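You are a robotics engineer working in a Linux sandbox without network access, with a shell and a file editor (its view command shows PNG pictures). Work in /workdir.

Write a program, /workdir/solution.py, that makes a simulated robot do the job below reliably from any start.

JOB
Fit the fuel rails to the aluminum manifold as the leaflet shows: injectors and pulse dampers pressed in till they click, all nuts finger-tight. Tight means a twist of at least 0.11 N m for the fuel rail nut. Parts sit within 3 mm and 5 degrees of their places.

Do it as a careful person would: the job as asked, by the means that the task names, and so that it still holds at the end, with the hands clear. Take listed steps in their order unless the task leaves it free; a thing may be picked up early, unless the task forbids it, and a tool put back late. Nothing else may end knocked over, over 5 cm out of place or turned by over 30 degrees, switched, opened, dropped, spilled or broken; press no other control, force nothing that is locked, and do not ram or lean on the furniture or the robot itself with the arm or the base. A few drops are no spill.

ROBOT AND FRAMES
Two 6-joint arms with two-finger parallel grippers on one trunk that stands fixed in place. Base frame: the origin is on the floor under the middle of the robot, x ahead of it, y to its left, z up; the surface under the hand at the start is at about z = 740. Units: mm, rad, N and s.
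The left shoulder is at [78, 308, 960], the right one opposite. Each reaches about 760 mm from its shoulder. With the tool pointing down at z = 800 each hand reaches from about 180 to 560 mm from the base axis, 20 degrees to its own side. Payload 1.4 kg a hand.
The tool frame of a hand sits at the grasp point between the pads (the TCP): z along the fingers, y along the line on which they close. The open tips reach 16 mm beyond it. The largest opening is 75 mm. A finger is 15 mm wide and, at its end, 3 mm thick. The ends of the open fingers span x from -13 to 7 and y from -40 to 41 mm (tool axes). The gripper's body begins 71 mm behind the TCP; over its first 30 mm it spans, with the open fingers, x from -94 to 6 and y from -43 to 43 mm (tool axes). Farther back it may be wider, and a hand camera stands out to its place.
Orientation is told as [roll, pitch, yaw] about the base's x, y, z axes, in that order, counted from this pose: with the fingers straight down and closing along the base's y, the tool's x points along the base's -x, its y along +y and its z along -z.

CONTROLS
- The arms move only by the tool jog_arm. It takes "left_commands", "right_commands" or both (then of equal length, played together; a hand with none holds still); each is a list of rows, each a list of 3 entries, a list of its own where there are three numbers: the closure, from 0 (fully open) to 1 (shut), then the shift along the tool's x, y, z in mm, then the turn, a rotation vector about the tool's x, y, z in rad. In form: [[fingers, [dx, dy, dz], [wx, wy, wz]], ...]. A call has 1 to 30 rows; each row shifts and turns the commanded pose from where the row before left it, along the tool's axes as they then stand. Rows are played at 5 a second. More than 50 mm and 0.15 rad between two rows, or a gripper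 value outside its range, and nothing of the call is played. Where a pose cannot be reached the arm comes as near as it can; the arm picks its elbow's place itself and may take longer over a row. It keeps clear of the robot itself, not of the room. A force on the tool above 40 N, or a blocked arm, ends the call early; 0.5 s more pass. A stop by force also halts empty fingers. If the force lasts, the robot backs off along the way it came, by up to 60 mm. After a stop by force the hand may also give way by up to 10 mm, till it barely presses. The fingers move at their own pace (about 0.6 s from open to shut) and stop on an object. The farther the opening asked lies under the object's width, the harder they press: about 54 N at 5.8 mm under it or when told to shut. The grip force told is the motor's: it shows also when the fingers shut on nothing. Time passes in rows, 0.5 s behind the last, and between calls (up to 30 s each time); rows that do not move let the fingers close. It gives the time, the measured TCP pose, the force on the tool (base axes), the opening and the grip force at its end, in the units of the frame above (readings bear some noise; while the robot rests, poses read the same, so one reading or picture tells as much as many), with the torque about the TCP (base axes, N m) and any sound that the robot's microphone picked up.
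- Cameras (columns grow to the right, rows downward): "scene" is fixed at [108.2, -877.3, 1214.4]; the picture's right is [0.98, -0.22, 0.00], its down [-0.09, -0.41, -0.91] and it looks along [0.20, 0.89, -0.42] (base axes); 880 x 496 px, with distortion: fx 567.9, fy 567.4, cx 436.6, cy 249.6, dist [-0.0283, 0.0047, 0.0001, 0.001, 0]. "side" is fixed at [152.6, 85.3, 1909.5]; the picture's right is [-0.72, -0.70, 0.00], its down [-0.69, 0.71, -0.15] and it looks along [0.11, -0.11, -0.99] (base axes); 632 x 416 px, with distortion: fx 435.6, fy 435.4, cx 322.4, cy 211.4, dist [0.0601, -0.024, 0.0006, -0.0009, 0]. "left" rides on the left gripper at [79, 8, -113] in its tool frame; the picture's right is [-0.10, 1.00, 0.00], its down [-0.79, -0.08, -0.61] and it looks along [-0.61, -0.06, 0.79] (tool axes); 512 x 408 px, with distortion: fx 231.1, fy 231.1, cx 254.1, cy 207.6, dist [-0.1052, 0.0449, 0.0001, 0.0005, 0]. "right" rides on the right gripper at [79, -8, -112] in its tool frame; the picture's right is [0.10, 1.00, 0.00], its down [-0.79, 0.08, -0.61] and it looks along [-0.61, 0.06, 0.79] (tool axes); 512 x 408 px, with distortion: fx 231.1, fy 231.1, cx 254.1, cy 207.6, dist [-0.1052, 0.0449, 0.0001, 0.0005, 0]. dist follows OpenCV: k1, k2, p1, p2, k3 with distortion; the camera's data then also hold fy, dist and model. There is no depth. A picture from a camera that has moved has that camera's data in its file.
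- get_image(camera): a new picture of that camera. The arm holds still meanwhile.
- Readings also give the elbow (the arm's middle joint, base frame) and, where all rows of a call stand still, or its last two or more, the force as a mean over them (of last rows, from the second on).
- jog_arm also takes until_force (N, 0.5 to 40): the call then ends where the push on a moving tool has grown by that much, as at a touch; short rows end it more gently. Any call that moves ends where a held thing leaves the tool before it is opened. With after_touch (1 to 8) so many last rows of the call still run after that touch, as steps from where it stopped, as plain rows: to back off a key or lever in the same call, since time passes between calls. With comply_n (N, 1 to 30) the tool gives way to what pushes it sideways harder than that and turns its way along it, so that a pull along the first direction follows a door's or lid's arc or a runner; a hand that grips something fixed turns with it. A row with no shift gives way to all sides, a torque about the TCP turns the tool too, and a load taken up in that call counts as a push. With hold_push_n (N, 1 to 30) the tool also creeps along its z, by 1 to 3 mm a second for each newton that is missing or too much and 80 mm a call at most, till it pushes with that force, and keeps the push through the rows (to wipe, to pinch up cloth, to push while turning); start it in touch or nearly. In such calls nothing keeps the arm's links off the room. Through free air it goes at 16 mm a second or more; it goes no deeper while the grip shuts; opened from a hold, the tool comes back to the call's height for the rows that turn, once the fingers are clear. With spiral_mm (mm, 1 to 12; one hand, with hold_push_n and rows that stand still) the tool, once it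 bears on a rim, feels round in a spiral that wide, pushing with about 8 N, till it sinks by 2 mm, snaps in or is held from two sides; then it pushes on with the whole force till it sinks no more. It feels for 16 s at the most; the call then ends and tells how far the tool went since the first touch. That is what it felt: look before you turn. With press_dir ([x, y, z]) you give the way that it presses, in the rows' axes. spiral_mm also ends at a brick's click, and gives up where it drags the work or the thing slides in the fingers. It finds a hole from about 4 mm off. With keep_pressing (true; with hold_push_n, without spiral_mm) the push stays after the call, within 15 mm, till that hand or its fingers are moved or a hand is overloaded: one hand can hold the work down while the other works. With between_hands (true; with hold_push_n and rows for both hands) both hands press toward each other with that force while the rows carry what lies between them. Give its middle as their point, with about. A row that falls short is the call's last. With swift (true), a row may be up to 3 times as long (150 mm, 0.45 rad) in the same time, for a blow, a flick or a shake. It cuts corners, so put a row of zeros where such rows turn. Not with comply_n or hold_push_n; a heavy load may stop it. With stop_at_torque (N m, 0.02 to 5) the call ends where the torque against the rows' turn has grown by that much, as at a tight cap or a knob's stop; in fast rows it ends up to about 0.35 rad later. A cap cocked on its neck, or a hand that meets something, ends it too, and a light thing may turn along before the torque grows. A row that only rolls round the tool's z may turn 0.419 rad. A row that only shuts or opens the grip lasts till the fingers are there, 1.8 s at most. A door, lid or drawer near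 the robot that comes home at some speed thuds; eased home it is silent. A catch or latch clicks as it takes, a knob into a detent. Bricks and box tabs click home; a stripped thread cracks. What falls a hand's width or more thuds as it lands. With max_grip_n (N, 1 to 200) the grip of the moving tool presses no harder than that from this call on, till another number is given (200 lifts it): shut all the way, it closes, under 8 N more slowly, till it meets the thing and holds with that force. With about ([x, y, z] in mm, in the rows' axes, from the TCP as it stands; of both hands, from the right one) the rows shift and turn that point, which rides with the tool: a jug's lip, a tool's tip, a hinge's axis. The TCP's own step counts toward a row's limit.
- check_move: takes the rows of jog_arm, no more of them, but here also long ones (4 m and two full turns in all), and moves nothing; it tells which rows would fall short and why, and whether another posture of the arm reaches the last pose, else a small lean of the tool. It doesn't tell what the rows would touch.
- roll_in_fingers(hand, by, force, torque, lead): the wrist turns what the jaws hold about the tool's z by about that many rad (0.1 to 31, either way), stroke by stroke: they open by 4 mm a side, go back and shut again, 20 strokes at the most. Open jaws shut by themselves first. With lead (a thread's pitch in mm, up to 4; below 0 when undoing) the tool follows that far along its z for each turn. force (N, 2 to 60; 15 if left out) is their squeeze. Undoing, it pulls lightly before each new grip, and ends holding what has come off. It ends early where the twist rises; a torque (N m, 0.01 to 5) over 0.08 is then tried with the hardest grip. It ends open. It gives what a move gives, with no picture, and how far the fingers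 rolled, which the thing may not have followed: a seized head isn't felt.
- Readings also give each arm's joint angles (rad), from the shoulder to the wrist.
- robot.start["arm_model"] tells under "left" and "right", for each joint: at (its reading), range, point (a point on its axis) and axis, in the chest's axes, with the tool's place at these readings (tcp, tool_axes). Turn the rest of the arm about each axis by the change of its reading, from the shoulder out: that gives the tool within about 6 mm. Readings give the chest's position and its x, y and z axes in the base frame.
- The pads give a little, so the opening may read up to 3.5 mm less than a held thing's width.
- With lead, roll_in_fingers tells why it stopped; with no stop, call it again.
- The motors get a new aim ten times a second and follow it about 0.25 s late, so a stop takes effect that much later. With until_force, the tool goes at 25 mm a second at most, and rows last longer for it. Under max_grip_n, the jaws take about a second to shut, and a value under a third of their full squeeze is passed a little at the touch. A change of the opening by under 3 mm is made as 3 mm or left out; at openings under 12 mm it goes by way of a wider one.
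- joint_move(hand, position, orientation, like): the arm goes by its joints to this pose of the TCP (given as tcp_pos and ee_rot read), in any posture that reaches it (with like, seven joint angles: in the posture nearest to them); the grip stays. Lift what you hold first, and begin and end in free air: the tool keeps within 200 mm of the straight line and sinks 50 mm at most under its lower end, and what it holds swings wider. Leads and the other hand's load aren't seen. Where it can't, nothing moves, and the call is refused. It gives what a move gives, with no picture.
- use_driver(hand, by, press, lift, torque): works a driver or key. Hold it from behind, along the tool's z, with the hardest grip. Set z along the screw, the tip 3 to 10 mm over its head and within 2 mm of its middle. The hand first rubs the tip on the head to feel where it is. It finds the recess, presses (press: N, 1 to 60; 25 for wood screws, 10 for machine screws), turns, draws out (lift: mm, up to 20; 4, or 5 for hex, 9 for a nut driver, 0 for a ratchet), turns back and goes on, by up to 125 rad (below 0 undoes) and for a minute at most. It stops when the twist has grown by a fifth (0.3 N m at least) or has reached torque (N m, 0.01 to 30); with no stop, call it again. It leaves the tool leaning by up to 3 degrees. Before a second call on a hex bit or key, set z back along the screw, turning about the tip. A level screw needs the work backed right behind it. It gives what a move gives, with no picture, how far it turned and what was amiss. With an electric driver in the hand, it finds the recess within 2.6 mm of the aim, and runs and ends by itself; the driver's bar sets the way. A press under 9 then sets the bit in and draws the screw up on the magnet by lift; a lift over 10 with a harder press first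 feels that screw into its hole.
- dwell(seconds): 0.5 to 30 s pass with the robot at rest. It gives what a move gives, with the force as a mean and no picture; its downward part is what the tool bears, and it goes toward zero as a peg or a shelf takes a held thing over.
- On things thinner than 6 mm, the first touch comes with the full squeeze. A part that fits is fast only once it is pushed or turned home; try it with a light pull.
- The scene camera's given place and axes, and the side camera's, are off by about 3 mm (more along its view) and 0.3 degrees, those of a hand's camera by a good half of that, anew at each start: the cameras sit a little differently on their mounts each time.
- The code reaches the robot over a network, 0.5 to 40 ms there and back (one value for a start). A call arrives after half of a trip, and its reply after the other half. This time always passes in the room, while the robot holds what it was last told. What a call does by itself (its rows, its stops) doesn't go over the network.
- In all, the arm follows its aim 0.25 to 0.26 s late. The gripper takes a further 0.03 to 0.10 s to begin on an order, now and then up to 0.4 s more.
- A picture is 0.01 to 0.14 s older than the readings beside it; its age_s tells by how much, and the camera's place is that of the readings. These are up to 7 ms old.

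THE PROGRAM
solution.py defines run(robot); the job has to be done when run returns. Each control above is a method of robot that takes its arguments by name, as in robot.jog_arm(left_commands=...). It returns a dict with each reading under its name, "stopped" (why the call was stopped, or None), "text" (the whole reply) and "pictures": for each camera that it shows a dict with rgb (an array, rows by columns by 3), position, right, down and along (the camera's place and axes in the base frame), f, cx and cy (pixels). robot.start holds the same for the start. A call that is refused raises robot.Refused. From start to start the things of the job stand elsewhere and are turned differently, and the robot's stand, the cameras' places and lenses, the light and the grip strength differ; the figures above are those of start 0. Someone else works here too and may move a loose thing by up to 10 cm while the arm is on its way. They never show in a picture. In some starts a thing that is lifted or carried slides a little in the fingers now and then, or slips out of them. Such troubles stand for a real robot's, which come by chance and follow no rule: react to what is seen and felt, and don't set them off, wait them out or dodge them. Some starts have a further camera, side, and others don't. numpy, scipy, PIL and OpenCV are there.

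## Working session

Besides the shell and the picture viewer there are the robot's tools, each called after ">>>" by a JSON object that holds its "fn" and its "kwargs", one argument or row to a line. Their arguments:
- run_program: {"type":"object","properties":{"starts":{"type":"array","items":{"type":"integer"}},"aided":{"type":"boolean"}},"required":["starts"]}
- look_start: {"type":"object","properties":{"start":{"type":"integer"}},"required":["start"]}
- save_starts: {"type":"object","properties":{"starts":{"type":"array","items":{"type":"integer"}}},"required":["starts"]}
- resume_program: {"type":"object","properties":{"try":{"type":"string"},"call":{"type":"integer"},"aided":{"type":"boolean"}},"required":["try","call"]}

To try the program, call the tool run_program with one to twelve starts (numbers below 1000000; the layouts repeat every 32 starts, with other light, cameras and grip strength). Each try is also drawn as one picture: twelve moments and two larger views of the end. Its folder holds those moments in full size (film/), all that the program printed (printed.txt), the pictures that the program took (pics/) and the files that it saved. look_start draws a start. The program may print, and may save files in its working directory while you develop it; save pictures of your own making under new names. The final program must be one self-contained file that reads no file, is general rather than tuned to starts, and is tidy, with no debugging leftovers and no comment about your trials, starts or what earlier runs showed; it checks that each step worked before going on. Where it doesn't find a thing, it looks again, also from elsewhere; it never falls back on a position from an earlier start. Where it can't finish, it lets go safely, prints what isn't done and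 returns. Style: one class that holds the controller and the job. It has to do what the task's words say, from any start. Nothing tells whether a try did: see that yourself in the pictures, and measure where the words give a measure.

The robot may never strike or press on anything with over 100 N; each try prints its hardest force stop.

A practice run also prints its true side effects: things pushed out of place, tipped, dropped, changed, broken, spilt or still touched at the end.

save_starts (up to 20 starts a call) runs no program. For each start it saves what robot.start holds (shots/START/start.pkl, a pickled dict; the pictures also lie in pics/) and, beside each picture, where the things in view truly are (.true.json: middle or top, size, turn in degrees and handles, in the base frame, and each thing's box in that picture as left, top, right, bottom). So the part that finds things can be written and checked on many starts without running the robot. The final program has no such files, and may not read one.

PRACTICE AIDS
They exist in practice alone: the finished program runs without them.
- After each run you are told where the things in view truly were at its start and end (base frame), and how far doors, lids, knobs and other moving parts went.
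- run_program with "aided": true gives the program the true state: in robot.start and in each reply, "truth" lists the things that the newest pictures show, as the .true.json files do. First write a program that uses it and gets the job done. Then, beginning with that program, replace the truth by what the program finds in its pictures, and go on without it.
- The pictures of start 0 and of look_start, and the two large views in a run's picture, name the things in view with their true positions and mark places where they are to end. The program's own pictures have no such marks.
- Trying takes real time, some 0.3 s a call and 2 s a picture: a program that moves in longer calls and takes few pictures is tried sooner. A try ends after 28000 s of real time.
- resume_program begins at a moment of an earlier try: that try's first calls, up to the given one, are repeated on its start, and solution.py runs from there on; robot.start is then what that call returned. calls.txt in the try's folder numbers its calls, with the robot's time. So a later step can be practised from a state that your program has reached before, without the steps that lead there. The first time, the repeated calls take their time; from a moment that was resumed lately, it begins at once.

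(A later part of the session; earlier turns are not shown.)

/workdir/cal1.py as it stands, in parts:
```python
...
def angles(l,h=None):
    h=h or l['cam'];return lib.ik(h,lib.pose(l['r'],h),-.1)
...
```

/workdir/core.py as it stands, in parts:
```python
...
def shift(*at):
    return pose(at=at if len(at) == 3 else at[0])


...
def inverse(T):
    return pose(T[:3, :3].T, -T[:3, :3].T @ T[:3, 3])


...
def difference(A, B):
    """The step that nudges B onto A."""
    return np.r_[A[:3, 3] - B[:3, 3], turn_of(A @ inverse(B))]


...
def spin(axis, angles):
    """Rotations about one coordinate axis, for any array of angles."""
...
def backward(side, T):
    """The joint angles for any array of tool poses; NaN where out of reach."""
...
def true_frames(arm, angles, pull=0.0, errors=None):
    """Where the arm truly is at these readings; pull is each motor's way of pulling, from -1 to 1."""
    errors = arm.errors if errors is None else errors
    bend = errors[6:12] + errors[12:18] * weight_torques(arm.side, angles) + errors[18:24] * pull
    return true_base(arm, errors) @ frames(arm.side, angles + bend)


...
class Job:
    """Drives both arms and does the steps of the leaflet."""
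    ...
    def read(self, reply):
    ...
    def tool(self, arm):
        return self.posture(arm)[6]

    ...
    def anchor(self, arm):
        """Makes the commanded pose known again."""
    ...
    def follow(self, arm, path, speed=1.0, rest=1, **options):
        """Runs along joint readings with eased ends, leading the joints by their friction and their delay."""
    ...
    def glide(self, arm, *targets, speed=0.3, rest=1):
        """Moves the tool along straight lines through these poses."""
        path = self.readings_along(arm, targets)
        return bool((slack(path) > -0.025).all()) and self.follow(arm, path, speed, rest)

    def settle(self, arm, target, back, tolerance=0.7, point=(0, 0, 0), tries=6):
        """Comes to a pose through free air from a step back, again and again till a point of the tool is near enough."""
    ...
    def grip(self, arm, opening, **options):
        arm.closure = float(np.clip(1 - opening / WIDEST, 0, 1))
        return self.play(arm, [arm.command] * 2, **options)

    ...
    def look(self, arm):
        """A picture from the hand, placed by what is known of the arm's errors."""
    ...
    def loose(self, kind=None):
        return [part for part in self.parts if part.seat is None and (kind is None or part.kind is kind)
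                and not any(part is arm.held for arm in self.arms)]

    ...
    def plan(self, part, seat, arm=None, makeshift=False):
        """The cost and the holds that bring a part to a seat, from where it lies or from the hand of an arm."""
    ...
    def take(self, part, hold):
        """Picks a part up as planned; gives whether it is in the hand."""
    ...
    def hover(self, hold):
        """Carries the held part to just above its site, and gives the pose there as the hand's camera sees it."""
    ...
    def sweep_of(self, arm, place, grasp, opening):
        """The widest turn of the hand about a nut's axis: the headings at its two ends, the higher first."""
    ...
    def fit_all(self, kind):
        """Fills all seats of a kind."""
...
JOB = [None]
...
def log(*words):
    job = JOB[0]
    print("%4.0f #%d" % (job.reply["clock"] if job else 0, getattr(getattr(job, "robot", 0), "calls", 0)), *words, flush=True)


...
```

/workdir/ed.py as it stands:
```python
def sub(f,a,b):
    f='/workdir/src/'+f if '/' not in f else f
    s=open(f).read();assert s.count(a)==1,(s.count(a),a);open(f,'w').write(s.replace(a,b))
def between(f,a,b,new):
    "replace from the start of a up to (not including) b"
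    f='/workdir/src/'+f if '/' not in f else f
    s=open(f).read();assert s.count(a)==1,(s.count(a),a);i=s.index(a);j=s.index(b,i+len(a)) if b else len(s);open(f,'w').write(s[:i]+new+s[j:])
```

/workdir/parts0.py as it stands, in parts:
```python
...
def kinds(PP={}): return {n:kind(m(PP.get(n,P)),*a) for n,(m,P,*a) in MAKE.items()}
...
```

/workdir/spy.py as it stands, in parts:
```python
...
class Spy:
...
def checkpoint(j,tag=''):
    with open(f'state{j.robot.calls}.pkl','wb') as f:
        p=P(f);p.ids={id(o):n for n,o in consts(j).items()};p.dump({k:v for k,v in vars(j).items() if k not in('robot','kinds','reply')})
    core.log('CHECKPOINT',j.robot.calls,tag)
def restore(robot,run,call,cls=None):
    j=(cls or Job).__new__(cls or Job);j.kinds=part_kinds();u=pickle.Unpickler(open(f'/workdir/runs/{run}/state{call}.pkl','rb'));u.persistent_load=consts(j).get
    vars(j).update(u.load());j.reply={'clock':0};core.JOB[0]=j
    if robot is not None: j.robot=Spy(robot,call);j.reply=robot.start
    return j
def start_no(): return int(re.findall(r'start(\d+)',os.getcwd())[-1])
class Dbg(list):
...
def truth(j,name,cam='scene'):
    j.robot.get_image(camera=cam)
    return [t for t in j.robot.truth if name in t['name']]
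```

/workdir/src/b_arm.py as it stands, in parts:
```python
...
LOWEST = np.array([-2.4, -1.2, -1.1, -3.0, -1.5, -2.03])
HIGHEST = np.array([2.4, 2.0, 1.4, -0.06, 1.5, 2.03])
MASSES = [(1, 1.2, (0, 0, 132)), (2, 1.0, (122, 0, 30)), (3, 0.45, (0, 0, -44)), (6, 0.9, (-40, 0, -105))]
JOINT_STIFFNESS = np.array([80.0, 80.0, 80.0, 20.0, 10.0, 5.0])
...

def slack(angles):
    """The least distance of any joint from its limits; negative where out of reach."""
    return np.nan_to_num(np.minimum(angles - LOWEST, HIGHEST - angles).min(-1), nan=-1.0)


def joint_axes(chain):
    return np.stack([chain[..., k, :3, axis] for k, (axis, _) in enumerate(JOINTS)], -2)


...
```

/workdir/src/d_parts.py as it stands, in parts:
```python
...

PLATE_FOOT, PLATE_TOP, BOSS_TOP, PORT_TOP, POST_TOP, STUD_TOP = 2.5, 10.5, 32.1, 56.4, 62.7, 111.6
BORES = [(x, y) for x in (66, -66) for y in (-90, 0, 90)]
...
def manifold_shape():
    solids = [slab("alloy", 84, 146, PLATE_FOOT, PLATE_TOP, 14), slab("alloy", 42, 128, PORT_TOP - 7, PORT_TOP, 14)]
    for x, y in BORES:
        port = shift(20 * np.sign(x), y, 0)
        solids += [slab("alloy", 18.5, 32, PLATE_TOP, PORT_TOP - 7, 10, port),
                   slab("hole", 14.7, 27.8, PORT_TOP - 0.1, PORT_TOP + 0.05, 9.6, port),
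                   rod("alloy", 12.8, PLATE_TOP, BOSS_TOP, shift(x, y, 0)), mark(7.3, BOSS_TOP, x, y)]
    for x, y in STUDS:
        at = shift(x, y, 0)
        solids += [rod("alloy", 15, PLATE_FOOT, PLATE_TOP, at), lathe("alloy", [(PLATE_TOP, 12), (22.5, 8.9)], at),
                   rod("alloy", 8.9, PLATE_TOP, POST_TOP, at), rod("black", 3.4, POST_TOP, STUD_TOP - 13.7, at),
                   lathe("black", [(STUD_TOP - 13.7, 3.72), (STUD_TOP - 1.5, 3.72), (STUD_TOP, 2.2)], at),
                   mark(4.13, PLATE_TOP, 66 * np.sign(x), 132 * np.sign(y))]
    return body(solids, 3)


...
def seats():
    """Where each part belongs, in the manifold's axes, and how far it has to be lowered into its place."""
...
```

```bash
cd /workdir && cut -c1-220 runs/025_start0/out.txt | tail -38
```

```text
  28 #18 [ 0.3   0.3  -0.3  -0.12  0.2   1.6 ] d [-0.    0.   -0.01 -0.01 -0.   -0.  ] later [-0.    0.   -0.01 -0.   -0.   -0.  ] [ 1.4  0.4 -1.4] [ 0.09 -0.01  0.04]
  31 #20 [ 0.3   0.3  -0.3  -0.07  0.2   1.6 ] d [ 0.    0.    0.   -0.02  0.   -0.  ] later [ 0.   -0.    0.01 -0.02  0.    0.  ] [5.9 0.5 2.1] [-0.02 -0.11 -0.06]
  35 #22 [ 0.3   0.8  -0.9  -0.45  0.2   1.6 ] d [-0.01  0.02 -0.    0.   -0.01 -0.  ] later [-0.01  0.02 -0.01 -0.   -0.01 -0.  ] [-7.8 -1.3 -3.7] [-0.04  0.04  0.06]
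  38 #24 [ 0.3   0.8  -1.   -0.45  0.2   1.6 ] d [-0.   -0.01 -0.02  0.01 -0.    0.  ] later [-0.   -0.01 -0.02  0.01 -0.    0.  ] [-1.2 -0.1 -3.7] [ 0.03 -0.07 -0.08]
  40 #26 [ 0.3   0.8  -1.06 -0.45  0.2   1.6 ] d [-0.    0.   -0.02  0.    0.    0.  ] later [-0.    0.   -0.02  0.    0.   -0.  ] [-2.9 -2.2 -1. ] [-0.11  0.06 -0.04]
  43 #28 [ 0.3   0.8  -1.12 -0.45  0.2   1.6 ] d [-0.   -0.01 -0.02 -0.02 -0.    0.  ] later [-0.   -0.02 -0.01 -0.03 -0.    0.  ] [-2.5 -0.5 -2.4] [ 0.04 -0.07 -0.02]
  44 #30 dwell stopped (left hand): the force on the tool passed its limit at 40 N (the readings are from after the stop); the commanded pose is now the measured one >> stops so far: 1, the hardest at 40 N / stopped (lef
  44 #30 [ 0.3   0.8  -1.18 -0.45  0.2   1.6 ] d [-0.    0.01  0.1   0.   -0.    0.  ] later [-0.    0.05  0.08  0.04 -0.    0.  ] [8.5 1.8 3.4] [-0.01  0.09  0.  ]
  44 #31 jog_arm None >> stops so far: 1, the hardest at 40 N
  46 #32 dwell None >> stops so far: 1, the hardest at 40 N
  48 #32 [ 0.3  0.8 -0.8 -0.2  0.2  1.6] d [-0.   -0.01  0.11 -0.01  0.    0.  ] later [-0.   -0.01  0.11  0.    0.   -0.  ] [8.2 2.5 1. ] [0.05 0.01 0.03]
  48 #33 jog_arm None >> stops so far: 1, the hardest at 40 N
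  49 #34 dwell None >> stops so far: 1, the hardest at 40 N
  50 #34 [ 0.3  0.8 -0.9 -0.2  0.2  1.6] d [-0.   -0.01  0.11 -0.02 -0.02  0.01] later [-0.   -0.    0.11 -0.02 -0.02  0.01] [-9.3 -3.1 -4. ] [ 0.07 -0.01  0.  ]
  50 #35 jog_arm None >> stops so far: 1, the hardest at 40 N
  52 #36 dwell None >> stops so far: 1, the hardest at 40 N
  53 #36 [ 0.3  0.8 -1.  -0.2  0.2  1.6] d [-0.    0.    0.09 -0.01 -0.01  0.01] later [-0.    0.    0.09 -0.01 -0.01  0.01] [-9.  -3.1 -4.5] [ 0.01 -0.15  0.05]
  53 #37 jog_arm None >> stops so far: 1, the hardest at 40 N
  54 #38 dwell None >> stops so far: 1, the hardest at 40 N
  56 #38 [ 0.3   0.8  -1.06 -0.2   0.2   1.6 ] d [-0.   -0.01  0.06 -0.02 -0.01  0.01] later [-0.   -0.01  0.06 -0.02 -0.01  0.01] [6.1 2.1 3.1] [-0.01 -0.18  0.04]
  56 #39 jog_arm None >> stops so far: 1, the hardest at 40 N
  57 #40 dwell None >> stops so far: 1, the hardest at 40 N
  58 #40 [ 0.3   0.8  -1.12 -0.2   0.2   1.6 ] d [-0.    0.02  0.08 -0.05 -0.01  0.01] later [-0.    0.02  0.07 -0.05 -0.01  0.01] [-7.2 -2.4 -5.3] [ 0.08 -0.48 -0.02]
  58 #41 jog_arm None >> stops so far: 1, the hardest at 40 N
  60 #42 dwell None >> stops so far: 1, the hardest at 40 N
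  62 #42 [ 0.3   0.8  -0.8  -0.12  0.2   1.6 ] d [-0.   -0.    0.09 -0.04 -0.01  0.01] later [-0.   -0.    0.09 -0.04 -0.01  0.01] [6.5 2.1 1.4] [ 0.03 -0.3   0.06]
  62 #43 jog_arm None >> stops so far: 1, the hardest at 40 N
  63 #44 dwell None >> stops so far: 1, the hardest at 40 N
  64 #44 [ 0.3   0.8  -0.9  -0.12  0.2   1.6 ] d [-0.   -0.01  0.12 -0.06 -0.01  0.01] later [-0.   -0.01  0.12 -0.06 -0.01  0.01] [-10.4  -3.1  -5.1] [ 0.11 -0.32  0.05]
  64 #45 jog_arm None >> stops so far: 1, the hardest at 40 N
  65 #46 dwell None >> stops so far: 1, the hardest at 40 N
  67 #46 [ 0.3   0.8  -1.   -0.12  0.2   1.6 ] d [-0.    0.01  0.08 -0.08 -0.01  0.01] later [-0.    0.01  0.09 -0.08 -0.01  0.01] [-6.1 -3.3 -3.4] [ 0.09 -0.53  0.03]
  67 #47 jog_arm None >> stops so far: 1, the hardest at 40 N
  68 #48 dwell None >> stops so far: 1, the hardest at 40 N
  70 #48 [ 0.3   0.8  -1.06 -0.12  0.2   1.6 ] d [-0.   -0.01  0.08 -0.09 -0.01  0.01] later [-0.   -0.    0.07 -0.08 -0.01  0.01] [-3.4 -0.1 -4.4] [ 0.12 -0.56  0.01]
  70 #49 jog_arm None >> stops so far: 1, the hardest at 40 N
  71 #50 dwell None >> stops so far: 1, the hardest at 40 N
  72 #50 [ 0.3   0.8  -1.12 -0.12  0.2   1.6 ] d [-0.   -0.01  0.11 -0.11 -0.01  0.01] later [-0.   -0.    0.1  -0.1  -0.01  0.01] [-10.   -2.3  -6.4] [ 0.14 -0.59  0.03]
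```

```bash
cd /workdir && cat > exp.py <<'E'
from spy import *
def run(robot):
    j=Job(Spy(robot));core.JOB[0]=j
    try:
        a=j.arms[start_no()%2]
        def go(q):
            q=np.array(q,float);j.follow(a,np.linspace(a.angles,q,20)[1:]);q1=a.angles
            j.read(j.robot.dwell(seconds=1.5));d=a.angles-q
            if j.reply['stopped']: j.anchor(a)
            return '%5.0f/%4.0f'%(d[2]*1e3,d[3]*1e3)+('!' if abs(a.force).max()>15 else ' ')
        for q4 in (-.9,-.6,-.4,-.3,-.2,-.12,-.07):
            log(q4,*[go([.3*a.side,.8,q3,q4,.2,1.0]) for q3 in (-.5,-.7,-.8,-.9,-.96,-1.02,-1.06,-1.1)])
    except Exception: traceback.print_exc()
E
```

```text
(no output)
```

>>> {"fn": "run_program", "kwargs": {
  "starts": [0,3]
}}

```text
start 0: the program ran to its end; ended at 186 s after 112 calls; force stops 0; side effects: none; picture: runs/026_start0/film.png
truly, at the start (base frame, mm): rail spacer middle [225.0, -273.0, 758.0], turned 24.0 degrees; rail spacer middle [182.0, -139.0, 758.0], turned -68.0 degrees; rail spacer middle [273.0, -24.0, 758.0], turned 93.0 degrees; rail spacer middle [511.0, -248.0, 758.0], turned 125.0 degrees; fuel rail middle [210.0, 196.0, 761.0], turned -94.0 degrees; fuel rail middle [230.0, -103.0, 761.0], turned -90.0 degrees; fuel injector middle [480.0, 485.0, 749.0], turned -16.0 degrees; fuel injector middle [571.0, 298.0, 749.0], turned 160.0 degrees; fuel injector middle [303.0, 241.0, 749.0], turned 75.0 degrees; fuel injector middle [385.0, 305.0, 780.0], turned -90.0 degrees; fuel injector middle [278.0, 370.0, 749.0], turned -32.0 degrees; fuel injector middle [370.0, 472.0, 749.0], turned -8.0 degrees; fuel rail nut middle [280.0, -394.0, 745.0], turned -89.0 degrees; fuel rail nut middle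 [319.0, -246.0, 761.0], turned -76.0 degrees; fuel rail nut middle [314.0, -395.0, 745.0], turned -66.0 degrees; fuel rail nut middle [337.0, -125.0, 745.0], turned -96.0 degrees
truly, at the end (base frame, mm): rail spacer middle [225.0, -273.0, 758.0], turned 24.0 degrees; rail spacer middle [182.0, -139.0, 758.0], turned -68.0 degrees; rail spacer middle [273.0, -24.0, 758.0], turned 93.0 degrees; rail spacer middle [511.0, -248.0, 758.0], turned 125.0 degrees; fuel rail middle [210.0, 196.0, 761.0], turned -94.0 degrees; fuel rail middle [230.0, -103.0, 761.0], turned -90.0 degrees; fuel injector middle [480.0, 485.0, 749.0], turned -16.0 degrees; fuel injector middle [571.0, 298.0, 749.0], turned 160.0 degrees; fuel injector middle [303.0, 241.0, 749.0], turned 75.0 degrees; fuel injector middle [385.0, 305.0, 780.0], turned -90.0 degrees; fuel injector middle [278.0, 370.0, 749.0], turned -32.0 degrees; fuel injector middle [370.0, 472.0, 749.0], turned -8.0 degrees; fuel rail nut middle [280.0, -394.0, 745.0], turned -89.0 degrees; fuel rail nut middle [319.0, -246.0, 761.0], turned -76.0 degrees; fuel rail nut middle [314.0, -395.0, 745.0], turned -66.0 degrees; fuel rail nut middle [337.0, -125.0, 745.0], turned -96.0 degrees

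start 3: the program ran to its end; ended at 182 s after 112 calls; force stops 0; side effects: none; picture: runs/026_start3/film.png
truly, at the start (base frame, mm): rail spacer middle [439.0, -451.0, 758.0], turned 118.0 degrees; rail spacer middle [571.0, -319.0, 758.0], turned 93.0 degrees; rail spacer middle [508.0, -299.0, 758.0], turned 141.0 degrees; rail spacer middle [250.0, -318.0, 758.0], turned 7.0 degrees; fuel rail middle [204.0, 352.0, 761.0], turned -92.0 degrees; fuel rail middle [226.0, -128.0, 761.0], turned -80.0 degrees; fuel injector middle [283.0, 380.0, 749.0], turned -129.0 degrees; fuel injector middle [491.0, 394.0, 749.0], turned -140.0 degrees; fuel injector middle [595.0, 253.0, 749.0], turned -170.0 degrees; fuel injector middle [592.0, 47.0, 749.0], turned 33.0 degrees; fuel injector middle [384.0, 397.0, 749.0], turned -123.0 degrees; fuel injector middle [224.0, 130.0, 749.0], turned -49.0 degrees; fuel rail nut middle [405.0, -414.0, 747.0], turned -89.0 degrees; fuel rail nut middle [333.0, -274.0, 761.0], turned -77.0 degrees; fuel rail nut middle [524.0, -415.0, 745.0], turned 171.0 degrees; fuel rail nut middle [475.0, -449.0, 745.0], turned 30.0 degrees
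truly, at the end (base frame, mm): rail spacer middle [439.0, -451.0, 758.0], turned 118.0 degrees; rail spacer middle [571.0, -319.0, 758.0], turned 93.0 degrees; rail spacer middle [508.0, -299.0, 758.0], turned 141.0 degrees; rail spacer middle [250.0, -318.0, 758.0], turned 7.0 degrees; fuel rail middle [204.0, 352.0, 761.0], turned -92.0 degrees; fuel rail middle [226.0, -128.0, 761.0], turned -80.0 degrees; fuel injector middle [283.0, 380.0, 749.0], turned -129.0 degrees; fuel injector middle [491.0, 394.0, 749.0], turned -140.0 degrees; fuel injector middle [595.0, 253.0, 749.0], turned -170.0 degrees; fuel injector middle [592.0, 47.0, 749.0], turned 33.0 degrees; fuel injector middle [384.0, 397.0, 749.0], turned -123.0 degrees; fuel injector middle [224.0, 130.0, 749.0], turned -49.0 degrees; fuel rail nut middle [405.0, -414.0, 747.0], turned -89.0 degrees; fuel rail nut middle [333.0, -274.0, 761.0], turned -77.0 degrees; fuel rail nut middle [524.0, -415.0, 745.0], turned 171.0 degrees; fuel rail nut middle [475.0, -449.0, 745.0], turned 30.0 degrees
```

```bash
cd /workdir && cut -c1-160 runs/026_start*/out.txt | tail -38
```

```text
  29 #16 -0.9   -14/   7     -8/  -9    -34/  11    -50/   0     -4/ -18    -67/  38     11/ -10    -30/  18 
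  56 #32 -0.6    -3/   7    -14/  -7     -9/   8    -10/  -4      6/  -0    -18/  13     24/ -15    -13/  12 
  82 #48 -0.4    -3/   7    -27/  -8    -44/  23    -21/ -10    -18/  11    -27/ -18    -27/  13    -20/ -24 
 108 #64 -0.3    16/   8     -3/ -14     -5/   3      8/ -10     25/ -13      2/   1     -0/ -33     -3/  -3 
 133 #80 -0.2    17/  13    -15/  -7    -20/   8    -12/  -7      3/ -20     -5/ -46    -24/ -51      8/ -68 
 159 #96 -0.12     6/ -28     13/ -40      1/ -58    -11/ -75     -4/ -96    -28/ -96    -30/-145    -34/-130 
 186 #112 -0.07     4/ -73     11/ -86     -2/-106      6/-121    -27/-140    -30/-151     16/-169      1/-182 
  28 #16 -0.9     4/  -3    -12/   6      7/ -11      8/  -6      1/   3      2/  -6    -13/   5    -41/   6 
  54 #32 -0.6    10/  -4     -8/  14    -11/   1    -11/  -3      4/  -2     18/   3    -11/ -11     28/ -11 
  80 #48 -0.4    -7/  10     -8/  -3    -16/   2     -7/  -7    -19/  11      3/  -6    -15/   9     -8/  -2 
 106 #64 -0.3     3/   5     -8/  -6    -13/  10    -32/  11      1/  -4    -12/   8    -44/   7    -21/  12 
 132 #80 -0.2     5/   7    -15/  -6     -1/   2     -6/  -6      6/  -3     -5/   5    -30/  10    -33/  10 
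 157 #96 -0.12     1/   5     -3/  -7     16/  -9      6/   1     12/  -7     16/  -5     -9/   8     -4/  -2 
 182 #112 -0.07     4/   4    -13/  -2      5/  -1    -14/  10     -9/   3     17/ -12     -8/   0     17/  -9 
```

```bash
cd /workdir && export OMP_NUM_THREADS=1 && python - <<'E'
from spy import *
j=restore(None,'018_start0',295);a=j.arms[0]
for q3,d3,d4 in zip((-.5,-.7,-.8,-.9,-.96,-1.02,-1.06,-1.1),(4,11,-2,6,-27,-30,16,1),(-73,-86,-106,-121,-140,-151,-169,-182)):
    q=np.array([.3,.8,q3+d3/1e3,-.07+d4/1e3,.2,1.]);print(q,backward(1,true_frames(a,q)[6]).round(3))
for q in ([-0.69,1.05,-1.03,-0.23,0.22,1.58],[-0.64,1.1,-1.11,-0.29,0.23,1.6],[.3,.8,-1.12,-.45,.2,1.6],[.3,.8,-1.18,-.45,.2,1.6],[.3,.3,-.3,-.09,.2,1.6]):
    q=np.array(q);print(q,backward(1,true_frames(a,q)[6]).round(3))
for r,c in (('016_start0',92),('012_start3',78),('012_start8',86),('012_start13',86),('012_start22',80),('012_start31',84)):
    j=restore(None,r,c)
    for a in j.arms: print(r,a.name,a.errors[:3],a.errors[3:12]*1000//1)
E
```

```text
[ 0.3   0.8  -0.5  -0.14  0.2   1.  ] [ 0.27  0.91 -0.69  0.03  0.22  0.97]
[ 0.3   0.8  -0.69 -0.16  0.2   1.  ] [ 0.27  0.95 -0.95  0.05  0.22  0.97]
[ 0.3   0.8  -0.8  -0.18  0.2   1.  ] [ 0.27  1.   -1.18  0.09  0.23  0.97]
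[ 0.3   0.8  -0.89 -0.19  0.2   1.  ] [0.27  nan  nan  nan 0.23 0.97]
[ 0.3   0.8  -0.99 -0.21  0.2   1.  ] [0.27  nan  nan  nan 0.23 0.97]
[ 0.3   0.8  -1.05 -0.22  0.2   1.  ] [0.27  nan  nan  nan 0.23 0.97]
[ 0.3   0.8  -1.04 -0.24  0.2   1.  ] [0.27  nan  nan  nan 0.23 0.97]
[ 0.3   0.8  -1.1  -0.25  0.2   1.  ] [0.27  nan  nan  nan 0.23 0.97]
[-0.69  1.05 -1.03 -0.23  0.22  1.58] [-0.68   nan   nan   nan  0.25  1.51]
[-0.64  1.1  -1.11 -0.29  0.23  1.6 ] [-0.63   nan   nan   nan  0.26  1.53]
[ 0.3   0.8  -1.12 -0.45  0.2   1.6 ] [0.27  nan  nan  nan 0.23 1.57]
[ 0.3   0.8  -1.18 -0.45  0.2   1.6 ] [0.27  nan  nan  nan 0.23 1.57]
[ 0.3   0.3  -0.3  -0.09  0.2   1.6 ] [ 0.27  0.38 -0.4   0.02  0.23  1.58]
016_start0 left [22.31  1.25 -4.51] [  5. -15.  -1. -16.  -4.  12.  87.  24. -38.]
016_start0 right [-6.55  1.42  1.36] [ -3. -21.   0.   2.   9.   3. -33. -13. -29.]
012_start3 left [-4.02  1.93 -1.11] [  0.  -8.  -1.  -3.  -2.  -3. -40.  11.  31.]
012_start3 right [ 2.59  2.34 -1.24] [ -1. -11.  -1.  -4.  -1.  -1. -12.   7.  16.]
012_start8 left [ 7.47 -5.94 -3.41] [ -5. -15.  -1. -11.   6.   6.  52.  41.   8.]
012_start8 right [ 7.05 -7.12 -2.95] [ -2. -19.  -1. -26.  14.  -1.  53.  63. -28.]
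012_start13 left [22.44 -2.96 -3.77] [ -1. -11.  -1.  -8.   2.  10.  57.  12.  47.]
012_start13 right [ 1.5  -4.39 -0.48] [  2. -13.   0.   8.   6.  -4.  -2. -47. -42.]
012_start22 left [ 3.57  0.58 -3.88] [ -2. -15.   0.  10.   0.   0.  12. -17.  70.]
012_start22 right [-10.68  -2.84  -1.86] [ -6.  -9.   0.   9.  -5.  -6. -51.  -6.  36.]
012_start31 left [-0.07  1.22 -2.29] [  5. -11.   0.  12.  -8.  -4. -33. -38.  13.]
012_start31 right [ 9.81 -2.38 -0.67] [ -5. -24.  -1.  -2.   8.  12. -14.  14.  -9.]
```

```bash
cd /workdir && export OMP_NUM_THREADS=1 && python - <<'E'
from ed import *
import re
between('b_arm.py','def slack(angles):','def joint_axes','''def slack(arm, angles):
    """The least distance of any joint from its limits, as read and as it truly stands; negative where out of reach.

    An offset that folds the wrist in leaves the elbow straighter and the wrist nearer its stop than they read.
    """
    fold = max(arm.errors[9], 0.0)
    true = angles + arm.errors[6:12]
    true[..., 2] -= 0.8 * fold
    true[..., 3] += 0.42 * fold / np.maximum(np.sin(angles[..., 2] + STRAIGHT), 0.1)
    room = np.minimum(np.minimum(angles, true) - LOWEST, HIGHEST - np.maximum(angles, true))
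    return np.nan_to_num(room.min(-1), nan=-1.0)


''')
sub('b_arm.py','MASSES =','STRAIGHT = 1.33  # how far back the elbow turns till the arm is straight\nMASSES =')
for f in ('f_plan.py','g_job.py','h_hand.py'):
    s=open('src/'+f).read();s=re.sub(r'\b(slack|strain)\(',r'\1(arm, ',s);open('src/'+f,'w').write(s)
sub('d_parts.py','= 2.5, 10.5, 32.1','= 2.5, 10.5, 32.1')
E
grep -n "slack(\|strain(" src/*.py | cut -c1-170; cat src/c_vision.py
```

```text
src/b_arm.py:71:def slack(arm, angles):
src/f_plan.py:16:def strain(arm, angles):
src/f_plan.py:18:    return 1.5 * np.exp(-np.maximum(slack(arm, angles), 0) / 0.06) + 2 * np.maximum(-0.6 - angles[..., 2], 0)
src/f_plan.py:54:        able = tools[slack(arm, readings_for(arm, part.pose @ tools, sag=False)) > 0]
src/f_plan.py:58:        able = (slack(arm, angles) > 0).all(0)
src/f_plan.py:63:            cost = grasps.demerits + crowding(gap) + strain(arm, angles).max(0)
src/f_plan.py:91:        able = slack(arm, angles) > 0
src/f_plan.py:92:        found.append((rows[able], grasp[able], np.full(able.sum(), index), strain(arm, angles[able])))
src/f_plan.py:149:            able = (slack(arm, angles) > 0).all(0)
src/f_plan.py:154:                cost[rows] += crowding(gap, np.where(hold[rows] == present, -1.5, 0.3)) + 0.3 * strain(arm, angles[1:]).max(0)
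src/g_job.py:138:        return bool((slack(arm, path) > -0.025).all()) and self.follow(arm, path, speed, rest)
src/g_job.py:211:            return list(tries[slack(arm, tries) > 0])
src/g_job.py:233:            tries = tries[slack(arm, tries) > 0]
src/g_job.py:283:        able = (slack(arm, angles) > 0.08) & (angles[:, 2] > -0.85) & (T[:, 2, 3] > BENCH + lowest)
src/h_hand.py:186:        free = slack(arm, angles) > 0.06

# ---------------------------------------------------------------------------
# Seeing: bodies are fitted to pictures by their painted outlines
# ---------------------------------------------------------------------------

TINTS = np.log(np.array(list(PAINTS.values())) + 10.0)
GREY = np.full((3, 3), 1 / 3)
TINT_METRIC = GREY / 0.55 ** 2 + (np.eye(3) - GREY) / 0.13 ** 2


def view_of(picture):
    """A picture with its camera; the pose's axes are right, down and along."""
    u, _, v = np.linalg.svd(np.array([picture["right"], picture["down"], picture["along"]], float).T)
    return Record(image=cv2.GaussianBlur(picture["rgb"].astype(np.float32), (0, 0), 0.6),
                  pose=pose(u @ v, picture["position"]), dist=np.array(picture.get("dist", np.zeros(5)), float),
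                  focal=np.array([picture["f"], picture.get("fy", picture["f"])]),
                  centre=np.array([picture["cx"], picture["cy"]]), size=np.array(picture["rgb"].shape[1::-1]),
                  own=[], likeness={}, wood=TINTS[PAINT["wood"]])


def project(view, points):
    """Pixels of points; those behind or far beside the camera land far outside the picture."""
    local = apply(inverse(view.pose), points)
    x, y = np.moveaxis(local[..., :2] / np.maximum(local[..., 2:], 1e-3), -1, 0)
    r = np.minimum(x * x + y * y, 3.0)
    k1, k2, p1, p2, k3 = view.dist
    gain = 1 + r * (k1 + r * (k2 + r * k3))
    xy = np.where(r < 3.0, x * y, 0)
    warped = np.stack([x * gain + 2 * p1 * xy + p2 * (r + 2 * np.minimum(x * x, 3)),
                       y * gain + 2 * p2 * xy + p1 * (r + 2 * np.minimum(y * y, 3))], -1)
    return np.clip(warped * view.focal + view.centre, -2e4, 2e4)


def rays_of(view, pixels):
    K = np.array([[view.focal[0], 0, view.centre[0]], [0, view.focal[1], view.centre[1]], [0, 0, 1]])
    flat = cv2.undistortPointsIter(np.asarray(pixels, float).reshape(-1, 1, 2), K, view.dist, None, None,
                                   (cv2.TERM_CRITERIA_COUNT, 12, 0)).reshape(-1, 2)
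    return unit(np.c_[flat, np.ones(len(flat))] @ view.pose[:3, :3].T)


def on_level(view, pixels, height):
    """Where the pixels' rays cross a level plane."""
    rays = rays_of(view, pixels)
    return view.pose[:3, 3] + rays * (height - view.pose[2, 3]) / np.minimum(rays[:, 2:], -1e-3)


def inside(view, pixels, border=2.0):
    return ((pixels > border) & (pixels < view.size - 1 - border)).all(-1)


def sample(image, pixels):
    pixels = pixels.astype(np.float32)
    return cv2.remap(image, pixels[..., 0], pixels[..., 1], cv2.INTER_LINEAR, borderMode=cv2.BORDER_REPLICATE)


def in_sight(view):
    """What rides with the camera, as part of a scene."""
    return [(shape, view.pose @ T) for shape, T in view.own]


def shown(view, points, scene):
    """Which of these points the view shows, with nothing of the scene before them."""
    rays = points - view.pose[:3, 3]
    depth = cast(view.pose[:3, 3], unit(rays), [*scene, *in_sight(view)])[0]
    return inside(view, project(view, points)) & (depth > np.linalg.norm(rays, axis=1) - 1)


def well_placed(cameras, points):
    """For any array of poses of a hand's camera, which points lie near it, well below it and beside its fingers."""
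    local = apply_all(np.linalg.inv(cameras), points)
    x, y = np.moveaxis(local[..., :2] / np.maximum(local[..., 2:], 1e-3), -1, 0)
    distance = np.linalg.norm(local, axis=-1)
    steep = cameras[..., None, 2, 3] - points[:, 2] > 0.62 * distance
    return (np.abs(x) < 1.0) & (y > -0.78) & (y < np.clip(np.abs(x) - 0.5, -0.12, 0.4)) & (distance < 380) & steep


def outline(view, shape, T, scene=(), most=700):
    """The visible points of a body where its paint meets another, with the colour step expected there."""
    eye = view.pose[:3, 3]
    facing = np.einsum("nkj,nj->nk", shape.normals, apply(inverse(T), eye) - shape.points) > 0
    rows = np.flatnonzero(facing[:, 0] != facing[:, 1])
    rows = rows[inside(view, project(view, apply(T, shape.points[rows])))]
    rows = rows[np.linspace(0, len(rows) - 1, min(len(rows), 3 * most)).astype(int)]
    points = apply(T, shape.points[rows])
    distance = np.linalg.norm(points - eye, axis=1)
    across = np.cross(shape.tangents[rows] @ T[:3, :3].T, unit(points - eye))
    front = distance - 6 / np.maximum(np.linalg.norm(across, axis=1), 0.3)
    outward = unit(across)
    outward *= np.sign((outward * (shape.normals[rows].sum(1) @ T[:3, :3].T)).sum(1))[:, None]
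    step = outward * (0.9 * distance / view.focal[0])[:, None]
    depth, paint, owner, _ = cast(eye, unit(np.vstack([points - step, points + step]) - eye),
                                  [(shape, T), *scene, *in_sight(view)])
    n = len(rows)
    pixels = project(view, points)
    span = np.linalg.norm(project(view, points + 0.1 * shape.tangents[rows] @ T[:3, :3].T) - pixels, axis=1) * 10
    keep = ((owner[:n] == 0) & (paint[:n] == shape.paints[rows]) & (depth[:n] > front)
            & (depth[n:] > front) & (np.abs(TINTS[paint[n:]] - TINTS[paint[:n]]).max(1) > 0.25))
    keep = np.flatnonzero(keep)
    keep = keep[np.linspace(0, len(keep) - 1, min(len(keep), most)).astype(int)]
    expected = TINTS[paint[n:][keep]] - TINTS[paint[:n][keep]]
    filters = expected @ TINT_METRIC
    filters /= (filters * expected).sum(1, keepdims=True)
    return Record(rows=rows[keep], points=shape.points[rows[keep]], outward=outward[keep] @ T[:3, :3],
                  filters=filters, weights=np.minimum(shape.lengths[rows] * span / 2.5, 1.0)[keep])


def find_edges(view, edge, T, reach):
    """For each outline point the nearest strong colour step across it: its offset in pixels and its strength."""
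    points = apply(T, edge.points)
    pixels = project(view, points)
    normal = unit(project(view, points + 0.1 * edge.outward @ T[:3, :3].T) - pixels)
    pitch = 0.5 if reach <= 6 else 1.0
    along = np.arange(-reach - 1.5, reach + 1.51, pitch)
    profile = sample(view.image, pixels[:, None] + normal[:, None] * along[:, None]) + 10
    level = (profile / profile.mean(1, keepdims=True) * edge.filters[:, None]).sum(2)
    width = int(2 / pitch)
    rise = level[:, width:] - level[:, :-width]
    offsets = (along[width:] + along[:-width]) / 2
    left, mid, right = rise[:, :-2], rise[:, 1:-1], rise[:, 2:]
    merit = np.where((mid >= left) & (mid > right), np.minimum(mid, 0.7), 0)
    merit = merit * np.exp(-0.5 * (offsets[1:-1] / (0.75 * reach)) ** 2)
    rows, best = np.arange(len(merit)), merit.argmax(1)
    a, b, c = left[rows, best], mid[rows, best], right[rows, best]
    offset = offsets[1:-1][best] + pitch * np.clip((c - a) / np.maximum(2 * (2 * b - a - c), 1e-6), -0.5, 0.5)
    strength = np.clip((b - 0.1) / 0.25, 0, 1) * (merit[rows, best] > 0)
    return Record(normal=normal, target=pixels + normal * offset[:, None], offset=offset, strength=strength)


def slopes(view, points, normal, centre):
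    """How far the points move along their normals, in pixels, as the body is nudged about centre."""
    pixels = project(view, points)
    by_shift = np.stack([((project(view, points + 0.05 * e) - pixels) * normal).sum(1) for e in (X, Y, Z)], 1) * 20
    return np.c_[by_shift, np.cross(points - centre, by_shift)]


def stiffness(sigma_shift, sigma_turn, axes=np.eye(3)):
    """The information matrix of a pose known to these spreads along and about the given axes."""
    A = np.kron(np.eye(2), axes)
    return A @ np.diag(1 / np.r_[np.ones(3) * sigma_shift, np.ones(3) * sigma_turn] ** 2) @ A.T


def pivoted(prior, lever):
    """The same knowledge of a pose, given about a point that lies at lever from the pose's origin."""
    carry = np.block([[np.eye(3), np.cross(lever, np.eye(3))], [np.zeros((3, 3)), np.eye(3)]])
    return carry.T @ prior @ carry


def fit(views, shape, T, prior, scene=(), reaches=(8, 5, 3, 2), mean=None, most=500):
    """Moves a body from T till its outline lies on the pictures' edges; prior ties it to mean.

    The score is the share of the visible outline that is found within about a pixel.
    """
    mean = T if mean is None else mean
    seen = np.zeros((6, 6))
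    for reach in reaches:
        edges = [(view, outline(view, shape, T, scene, most)) for view in views]
        edges = [(view, edge, find_edges(view, edge, T, reach)) for view, edge in edges if len(edge.points) > 3]
        if not edges:
            return Record(pose=T, score=0.0, count=0.0, seen=seen, scores=[])
        for scale in (reach / 2, reach / 3, reach / 4):
            seen, pull, shares = np.zeros((6, 6)), np.zeros(6), []
            for view, edge, found in edges:
                points = apply(T, edge.points)
                miss = ((found.target - project(view, points)) * found.normal).sum(1)
                J = slopes(view, points, found.normal, T[:3, 3])
                weight = edge.weights * found.strength / (1 + (miss / scale) ** 2) ** 2 / (2 * scale) ** 2
                seen += J.T @ (J * weight[:, None])
                pull += J.T @ (weight * miss)
                shares.append((edge.weights @ (found.strength * np.exp(-0.5 * (miss / 0.9) ** 2)), edge.weights.sum()))
            T = nudged(T, np.linalg.solve(seen + prior, pull - prior @ difference(T, mean)))
    matched, count = np.sum(shares, axis=0)
    return Record(pose=T, score=matched / count, count=count, seen=seen, scores=[m / c for m, c in shares])
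```

```bash
cd /workdir && export OMP_NUM_THREADS=1 && python - <<'E'
from ed import *
sub('d_parts.py','= 2.5, 10.5, 32.1, 56.4, 62.7, 111.6','= 1.8, 9.8, 31.4, 55.7, 62.0, 110.9')
sub('d_parts.py','(22.5, 8.9)','(21.8, 8.9)')
E
cat > exp.py <<'E'
from spy import *
def run(robot):
    j=restore(robot,'018_start0',270);core.DEBUG=Dbg()
    try:
        j.read(robot.start)
        log(truth(j,'spacer','left'))
        j.seats['rail']=j.seats['rail'][:1]
        j.fit_all(j.kinds['rail']);log(truth(j,'rail','left'))
        k=j.kinds['nut'];s=j.seats['nut'][1]
        (c,H),p=min(((j.plan(p,s),p) for p in j.loose(k)),key=lambda x:x[0][0]);log(c,' | '.join(map(tell,H)))
        a=H[0].arm;log('take',j.take(p,H[0]))
        c,H=j.plan(p,s,a);log(c,' | '.join(map(tell,H)));h=H[0]
        P=j.manifold@s.place;hi,lo=j.sweep_of(a,shift(0,0,14)@P,a.grasp,24);log('range',np.degrees([hi,lo]))
        hi-=.2;lo+=.2
        h.pose=P@spin(2,hi);place=j.hover(h)@spin(2,-hi);foot=inverse(a.grasp)[:3,3]
        def at(z,yaw): return shift(0,0,z)@place@spin(2,yaw)@a.grasp
        def rep(t,yaw):
            tr=[(x['centre'],x['yaw'],x['tilt']) for x in truth(j,'nut',a.name) if x['centre'][2]>800]
            log(t,difference(j.tool(a)@inverse(a.grasp),place@spin(2,yaw))*[1,1,1,57,57,57],a.force,a.moment,a.opening,tr)
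        j.settle(a,at(4.5,hi),6*Z,.6,foot);rep('over',hi);j.look(a)
        checkpoint(j);pickle.dump((place,hi,lo),open('place.pkl','wb'))
        j.glide(a,at(-4,hi),speed=.1);rep('on',hi);j.look(a)
        for y in np.arange(hi,lo,-.35)[1:]:
            j.glide(a,at(-4,y),speed=.5);rep('turn',y)
        j.look(a)
        j.glide(a,at(5,y),speed=.2);rep('pull',y)
        j.glide(a,at(-1,y),speed=.2);j.grip(a,22);rep('open',y);j.look(a)
    except Exception: traceback.print_exc()
E
```

```text
(no output)
```

>>> {"fn": "resume_program", "kwargs": {
  "try": "018_start0",
  "call": 270,
  "aided": true
}}

```text
start 0: the program ran to its end; ended at 557 s after 59 calls; force stops 0; side effects: none; picture: runs/027_start0/film.png
truly, at the start (base frame, mm): rail spacer middle [225.0, -273.0, 758.0], turned 24.0 degrees; rail spacer middle [182.0, -139.0, 758.0], turned -68.0 degrees; rail spacer middle [273.0, -24.0, 758.0], turned 93.0 degrees; rail spacer middle [511.0, -248.0, 758.0], turned 125.0 degrees; fuel rail middle [210.0, 196.0, 761.0], turned -94.0 degrees; fuel rail middle [230.0, -103.0, 761.0], turned -90.0 degrees; fuel injector middle [480.0, 485.0, 749.0], turned -16.0 degrees; fuel injector middle [571.0, 298.0, 749.0], turned 160.0 degrees; fuel injector middle [303.0, 241.0, 749.0], turned 75.0 degrees; fuel injector middle [385.0, 305.0, 780.0], turned -90.0 degrees; fuel injector middle [278.0, 370.0, 749.0], turned -32.0 degrees; fuel injector middle [370.0, 472.0, 749.0], turned -8.0 degrees; fuel rail nut middle [280.0, -394.0, 745.0], turned -89.0 degrees; fuel rail nut middle [319.0, -246.0, 761.0], turned -76.0 degrees; fuel rail nut middle [314.0, -395.0, 745.0], turned -66.0 degrees; fuel rail nut middle [337.0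, -125.0, 745.0], turned -96.0 degrees
truly, at the end (base frame, mm): rail spacer middle [490.0, 95.0, 820.0], turned 168.0 degrees; rail spacer middle [182.0, -139.0, 758.0], turned -68.0 degrees; rail spacer middle [273.0, -24.0, 758.0], turned 93.0 degrees; rail spacer middle [491.0, 5.0, 820.0], turned -172.0 degrees; fuel rail middle [478.0, 52.0, 832.0], turned 90.0 degrees; fuel rail middle [230.0, -103.0, 761.0], turned -90.0 degrees; fuel injector middle [466.0, 134.0, 790.0], turned -89.0 degrees; fuel injector middle [571.0, 298.0, 749.0], turned 160.0 degrees; fuel injector middle [303.0, 241.0, 749.0], turned 75.0 degrees; fuel injector middle [466.0, -46.0, 790.0], turned -87.0 degrees; fuel injector middle [278.0, 370.0, 749.0], turned -32.0 degrees; fuel injector middle [466.0, 44.0, 790.0], turned -89.0 degrees; fuel rail nut middle [280.0, -394.0, 745.0], turned -89.0 degrees; fuel rail nut middle [319.0, -246.0, 761.0], turned -76.0 degrees; fuel rail nut middle [314.0, -395.0, 745.0], turned -66.0 degrees; fuel rail nut middle [490.0, 95.0, 855.0], turned 98.0 degrees
```

```bash
cd /workdir && cut -c1-260 runs/027_start0/out.txt | tail -48
```

```text
 475 #271 [{'name': 'rail spacer', 'centre': [490.0, 95.0, 820.0], 'size': [15.0, 15.0, 37.0], 'yaw': 168.0, 'tilt': 0, 'foot_top_z': [802.0, 839.0]}, {'name': 'rail spacer', 'centre': [182.0, -139.0, 758.0], 'size': [15.0, 15.0, 37.0], 'yaw': -68.0, 'tilt': 0
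 475 #271 PLAN [3.87 4.22] l@[220 200] t1 l22 w16.5 | l@seat[465  52] t0 l21 w16.5
 482 #273    confirm rail 0.65 [ 0.48  1.32 -0.34]
 487 #277       settle 3 [ 1.97 -0.16  0.92]
 488 #278    shut 17.1 16.5 [-0.4   1.63  1.4 ]
 490 #280    grasp 0 0.61 142 [ 0.72  0.12 -0.11] [1.92 0.83 1.08]
 490 #280 TAKEN True
 490 #280 PLAN 1.5 l@seat[465  52] t0 l20 w17.1
 501 #283    anchor 0.69 540 [ 1.31 -1.6   0.9  -0.32  0.01  0.08]
 501 #283    grasp 0 0.73 144 [-1.07 -0.06  0.14] [-2.6  -0.54 -1.35]
 509 #289       settle 6 [0.11 0.98 2.66]
 510 #290    feel 0 0 [-0.66 -0.25 -7.47  0.07  0.46  0.04] [ 6.2 -4.8 -1.1]
 511 #291    down [-2.05 -1.66  0.89 -0.12  0.5  -0.01] [ 0.6 -0.1  1.1]
 513 #292    press 8.0 [-0.31  1.44 -2.27  0.07  0.47 -0.01] [-0.6  1.   3.8]
 514 #293    press 16.0 [-2.04 -0.87 -5.18 -0.08  0.79 -0.29] [ 0.8 -0.6 11.7]
 518 #296 DONE True
 518 #297 [{'name': 'rail spacer', 'centre': [490.0, 95.0, 820.0], 'size': [15.0, 15.0, 37.0], 'yaw': 168.0, 'tilt': 0, 'foot_top_z': [802.0, 839.0]}, {'name': 'rail spacer', 'centre': [182.0, -139.0, 758.0], 'size': [15.0, 15.0, 37.0], 'yaw': -68.0, 'tilt': 0
 518 #297 7.386016381052553 l@[ 337 -125] t0 l0 w14.2 | l@seat[489  97] t0 l0 w14.2
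 524 #299    confirm nut 0.55 [-1.76 -1.34  0.29]
 528 #303       settle 3 [ 1.6  -2.41  1.18]
 529 #304    shut 14.9 14.2 [-0.5  -2.85  1.18]
 530 #306    grasp 7 0.53 44 [0.61 0.05 0.77] [0.01 0.54 0.05]
 530 #306 take True
 530 #306 4.4176677013603065 l@seat[489  97] t0 l1 w14.9
 530 #306 range [85. 25.]
 543 #309    anchor 0.71 452 [ 2.15 -1.    0.75 -0.   -0.09  0.01]
 543 #309    grasp 7 0.47 44 [0.28 0.25 0.48] [-0.23  0.51  0.17]
 550 #315       settle 6 [-0.38  1.58 -0.41]
 550 #316 over [ 0.38 -1.58  4.91 -0.29 -0.46 -0.3 ] [ 1.2 -0.1  1.8] [-0.02  0.11  0.  ] 14.9 [([490.0, 93.0, 860.0], 118.0, 1)]
 550 #317 CHECKPOINT 317 
 551 #319 on [ 2.75 -0.27  1.37 -0.11 -0.8  -0.11] [ 0.9 -0.3  6. ] [ 0.07  0.11 -0.02] 14.9 [([492.0, 95.0, 857.0], 118.0, 1)]
 553 #322 turn [ 4.19  0.28  1.58 -0.42 -1.08  0.55] [-9.8  3.4  0.1] [-0.04  0.    0.04] 14.9 [([494.0, 95.0, 857.0], 98.0, 1)]
 554 #325 pull [ 4.89 -0.36  8.06 -0.41 -0.72  0.22] [-7.8  2.6 -1.6] [-0.07  0.    0.07] 14.9 [([494.0, 95.0, 862.0], 98.0, 1)]
 556 #328 open [ 2.02  1.75 -0.08  0.13 -0.31  0.14] [ 4.7 -0.8  0.6] [-0.05  0.07  0.05] 22.0 [([490.0, 95.0, 855.0], 98.0, 0)]
```

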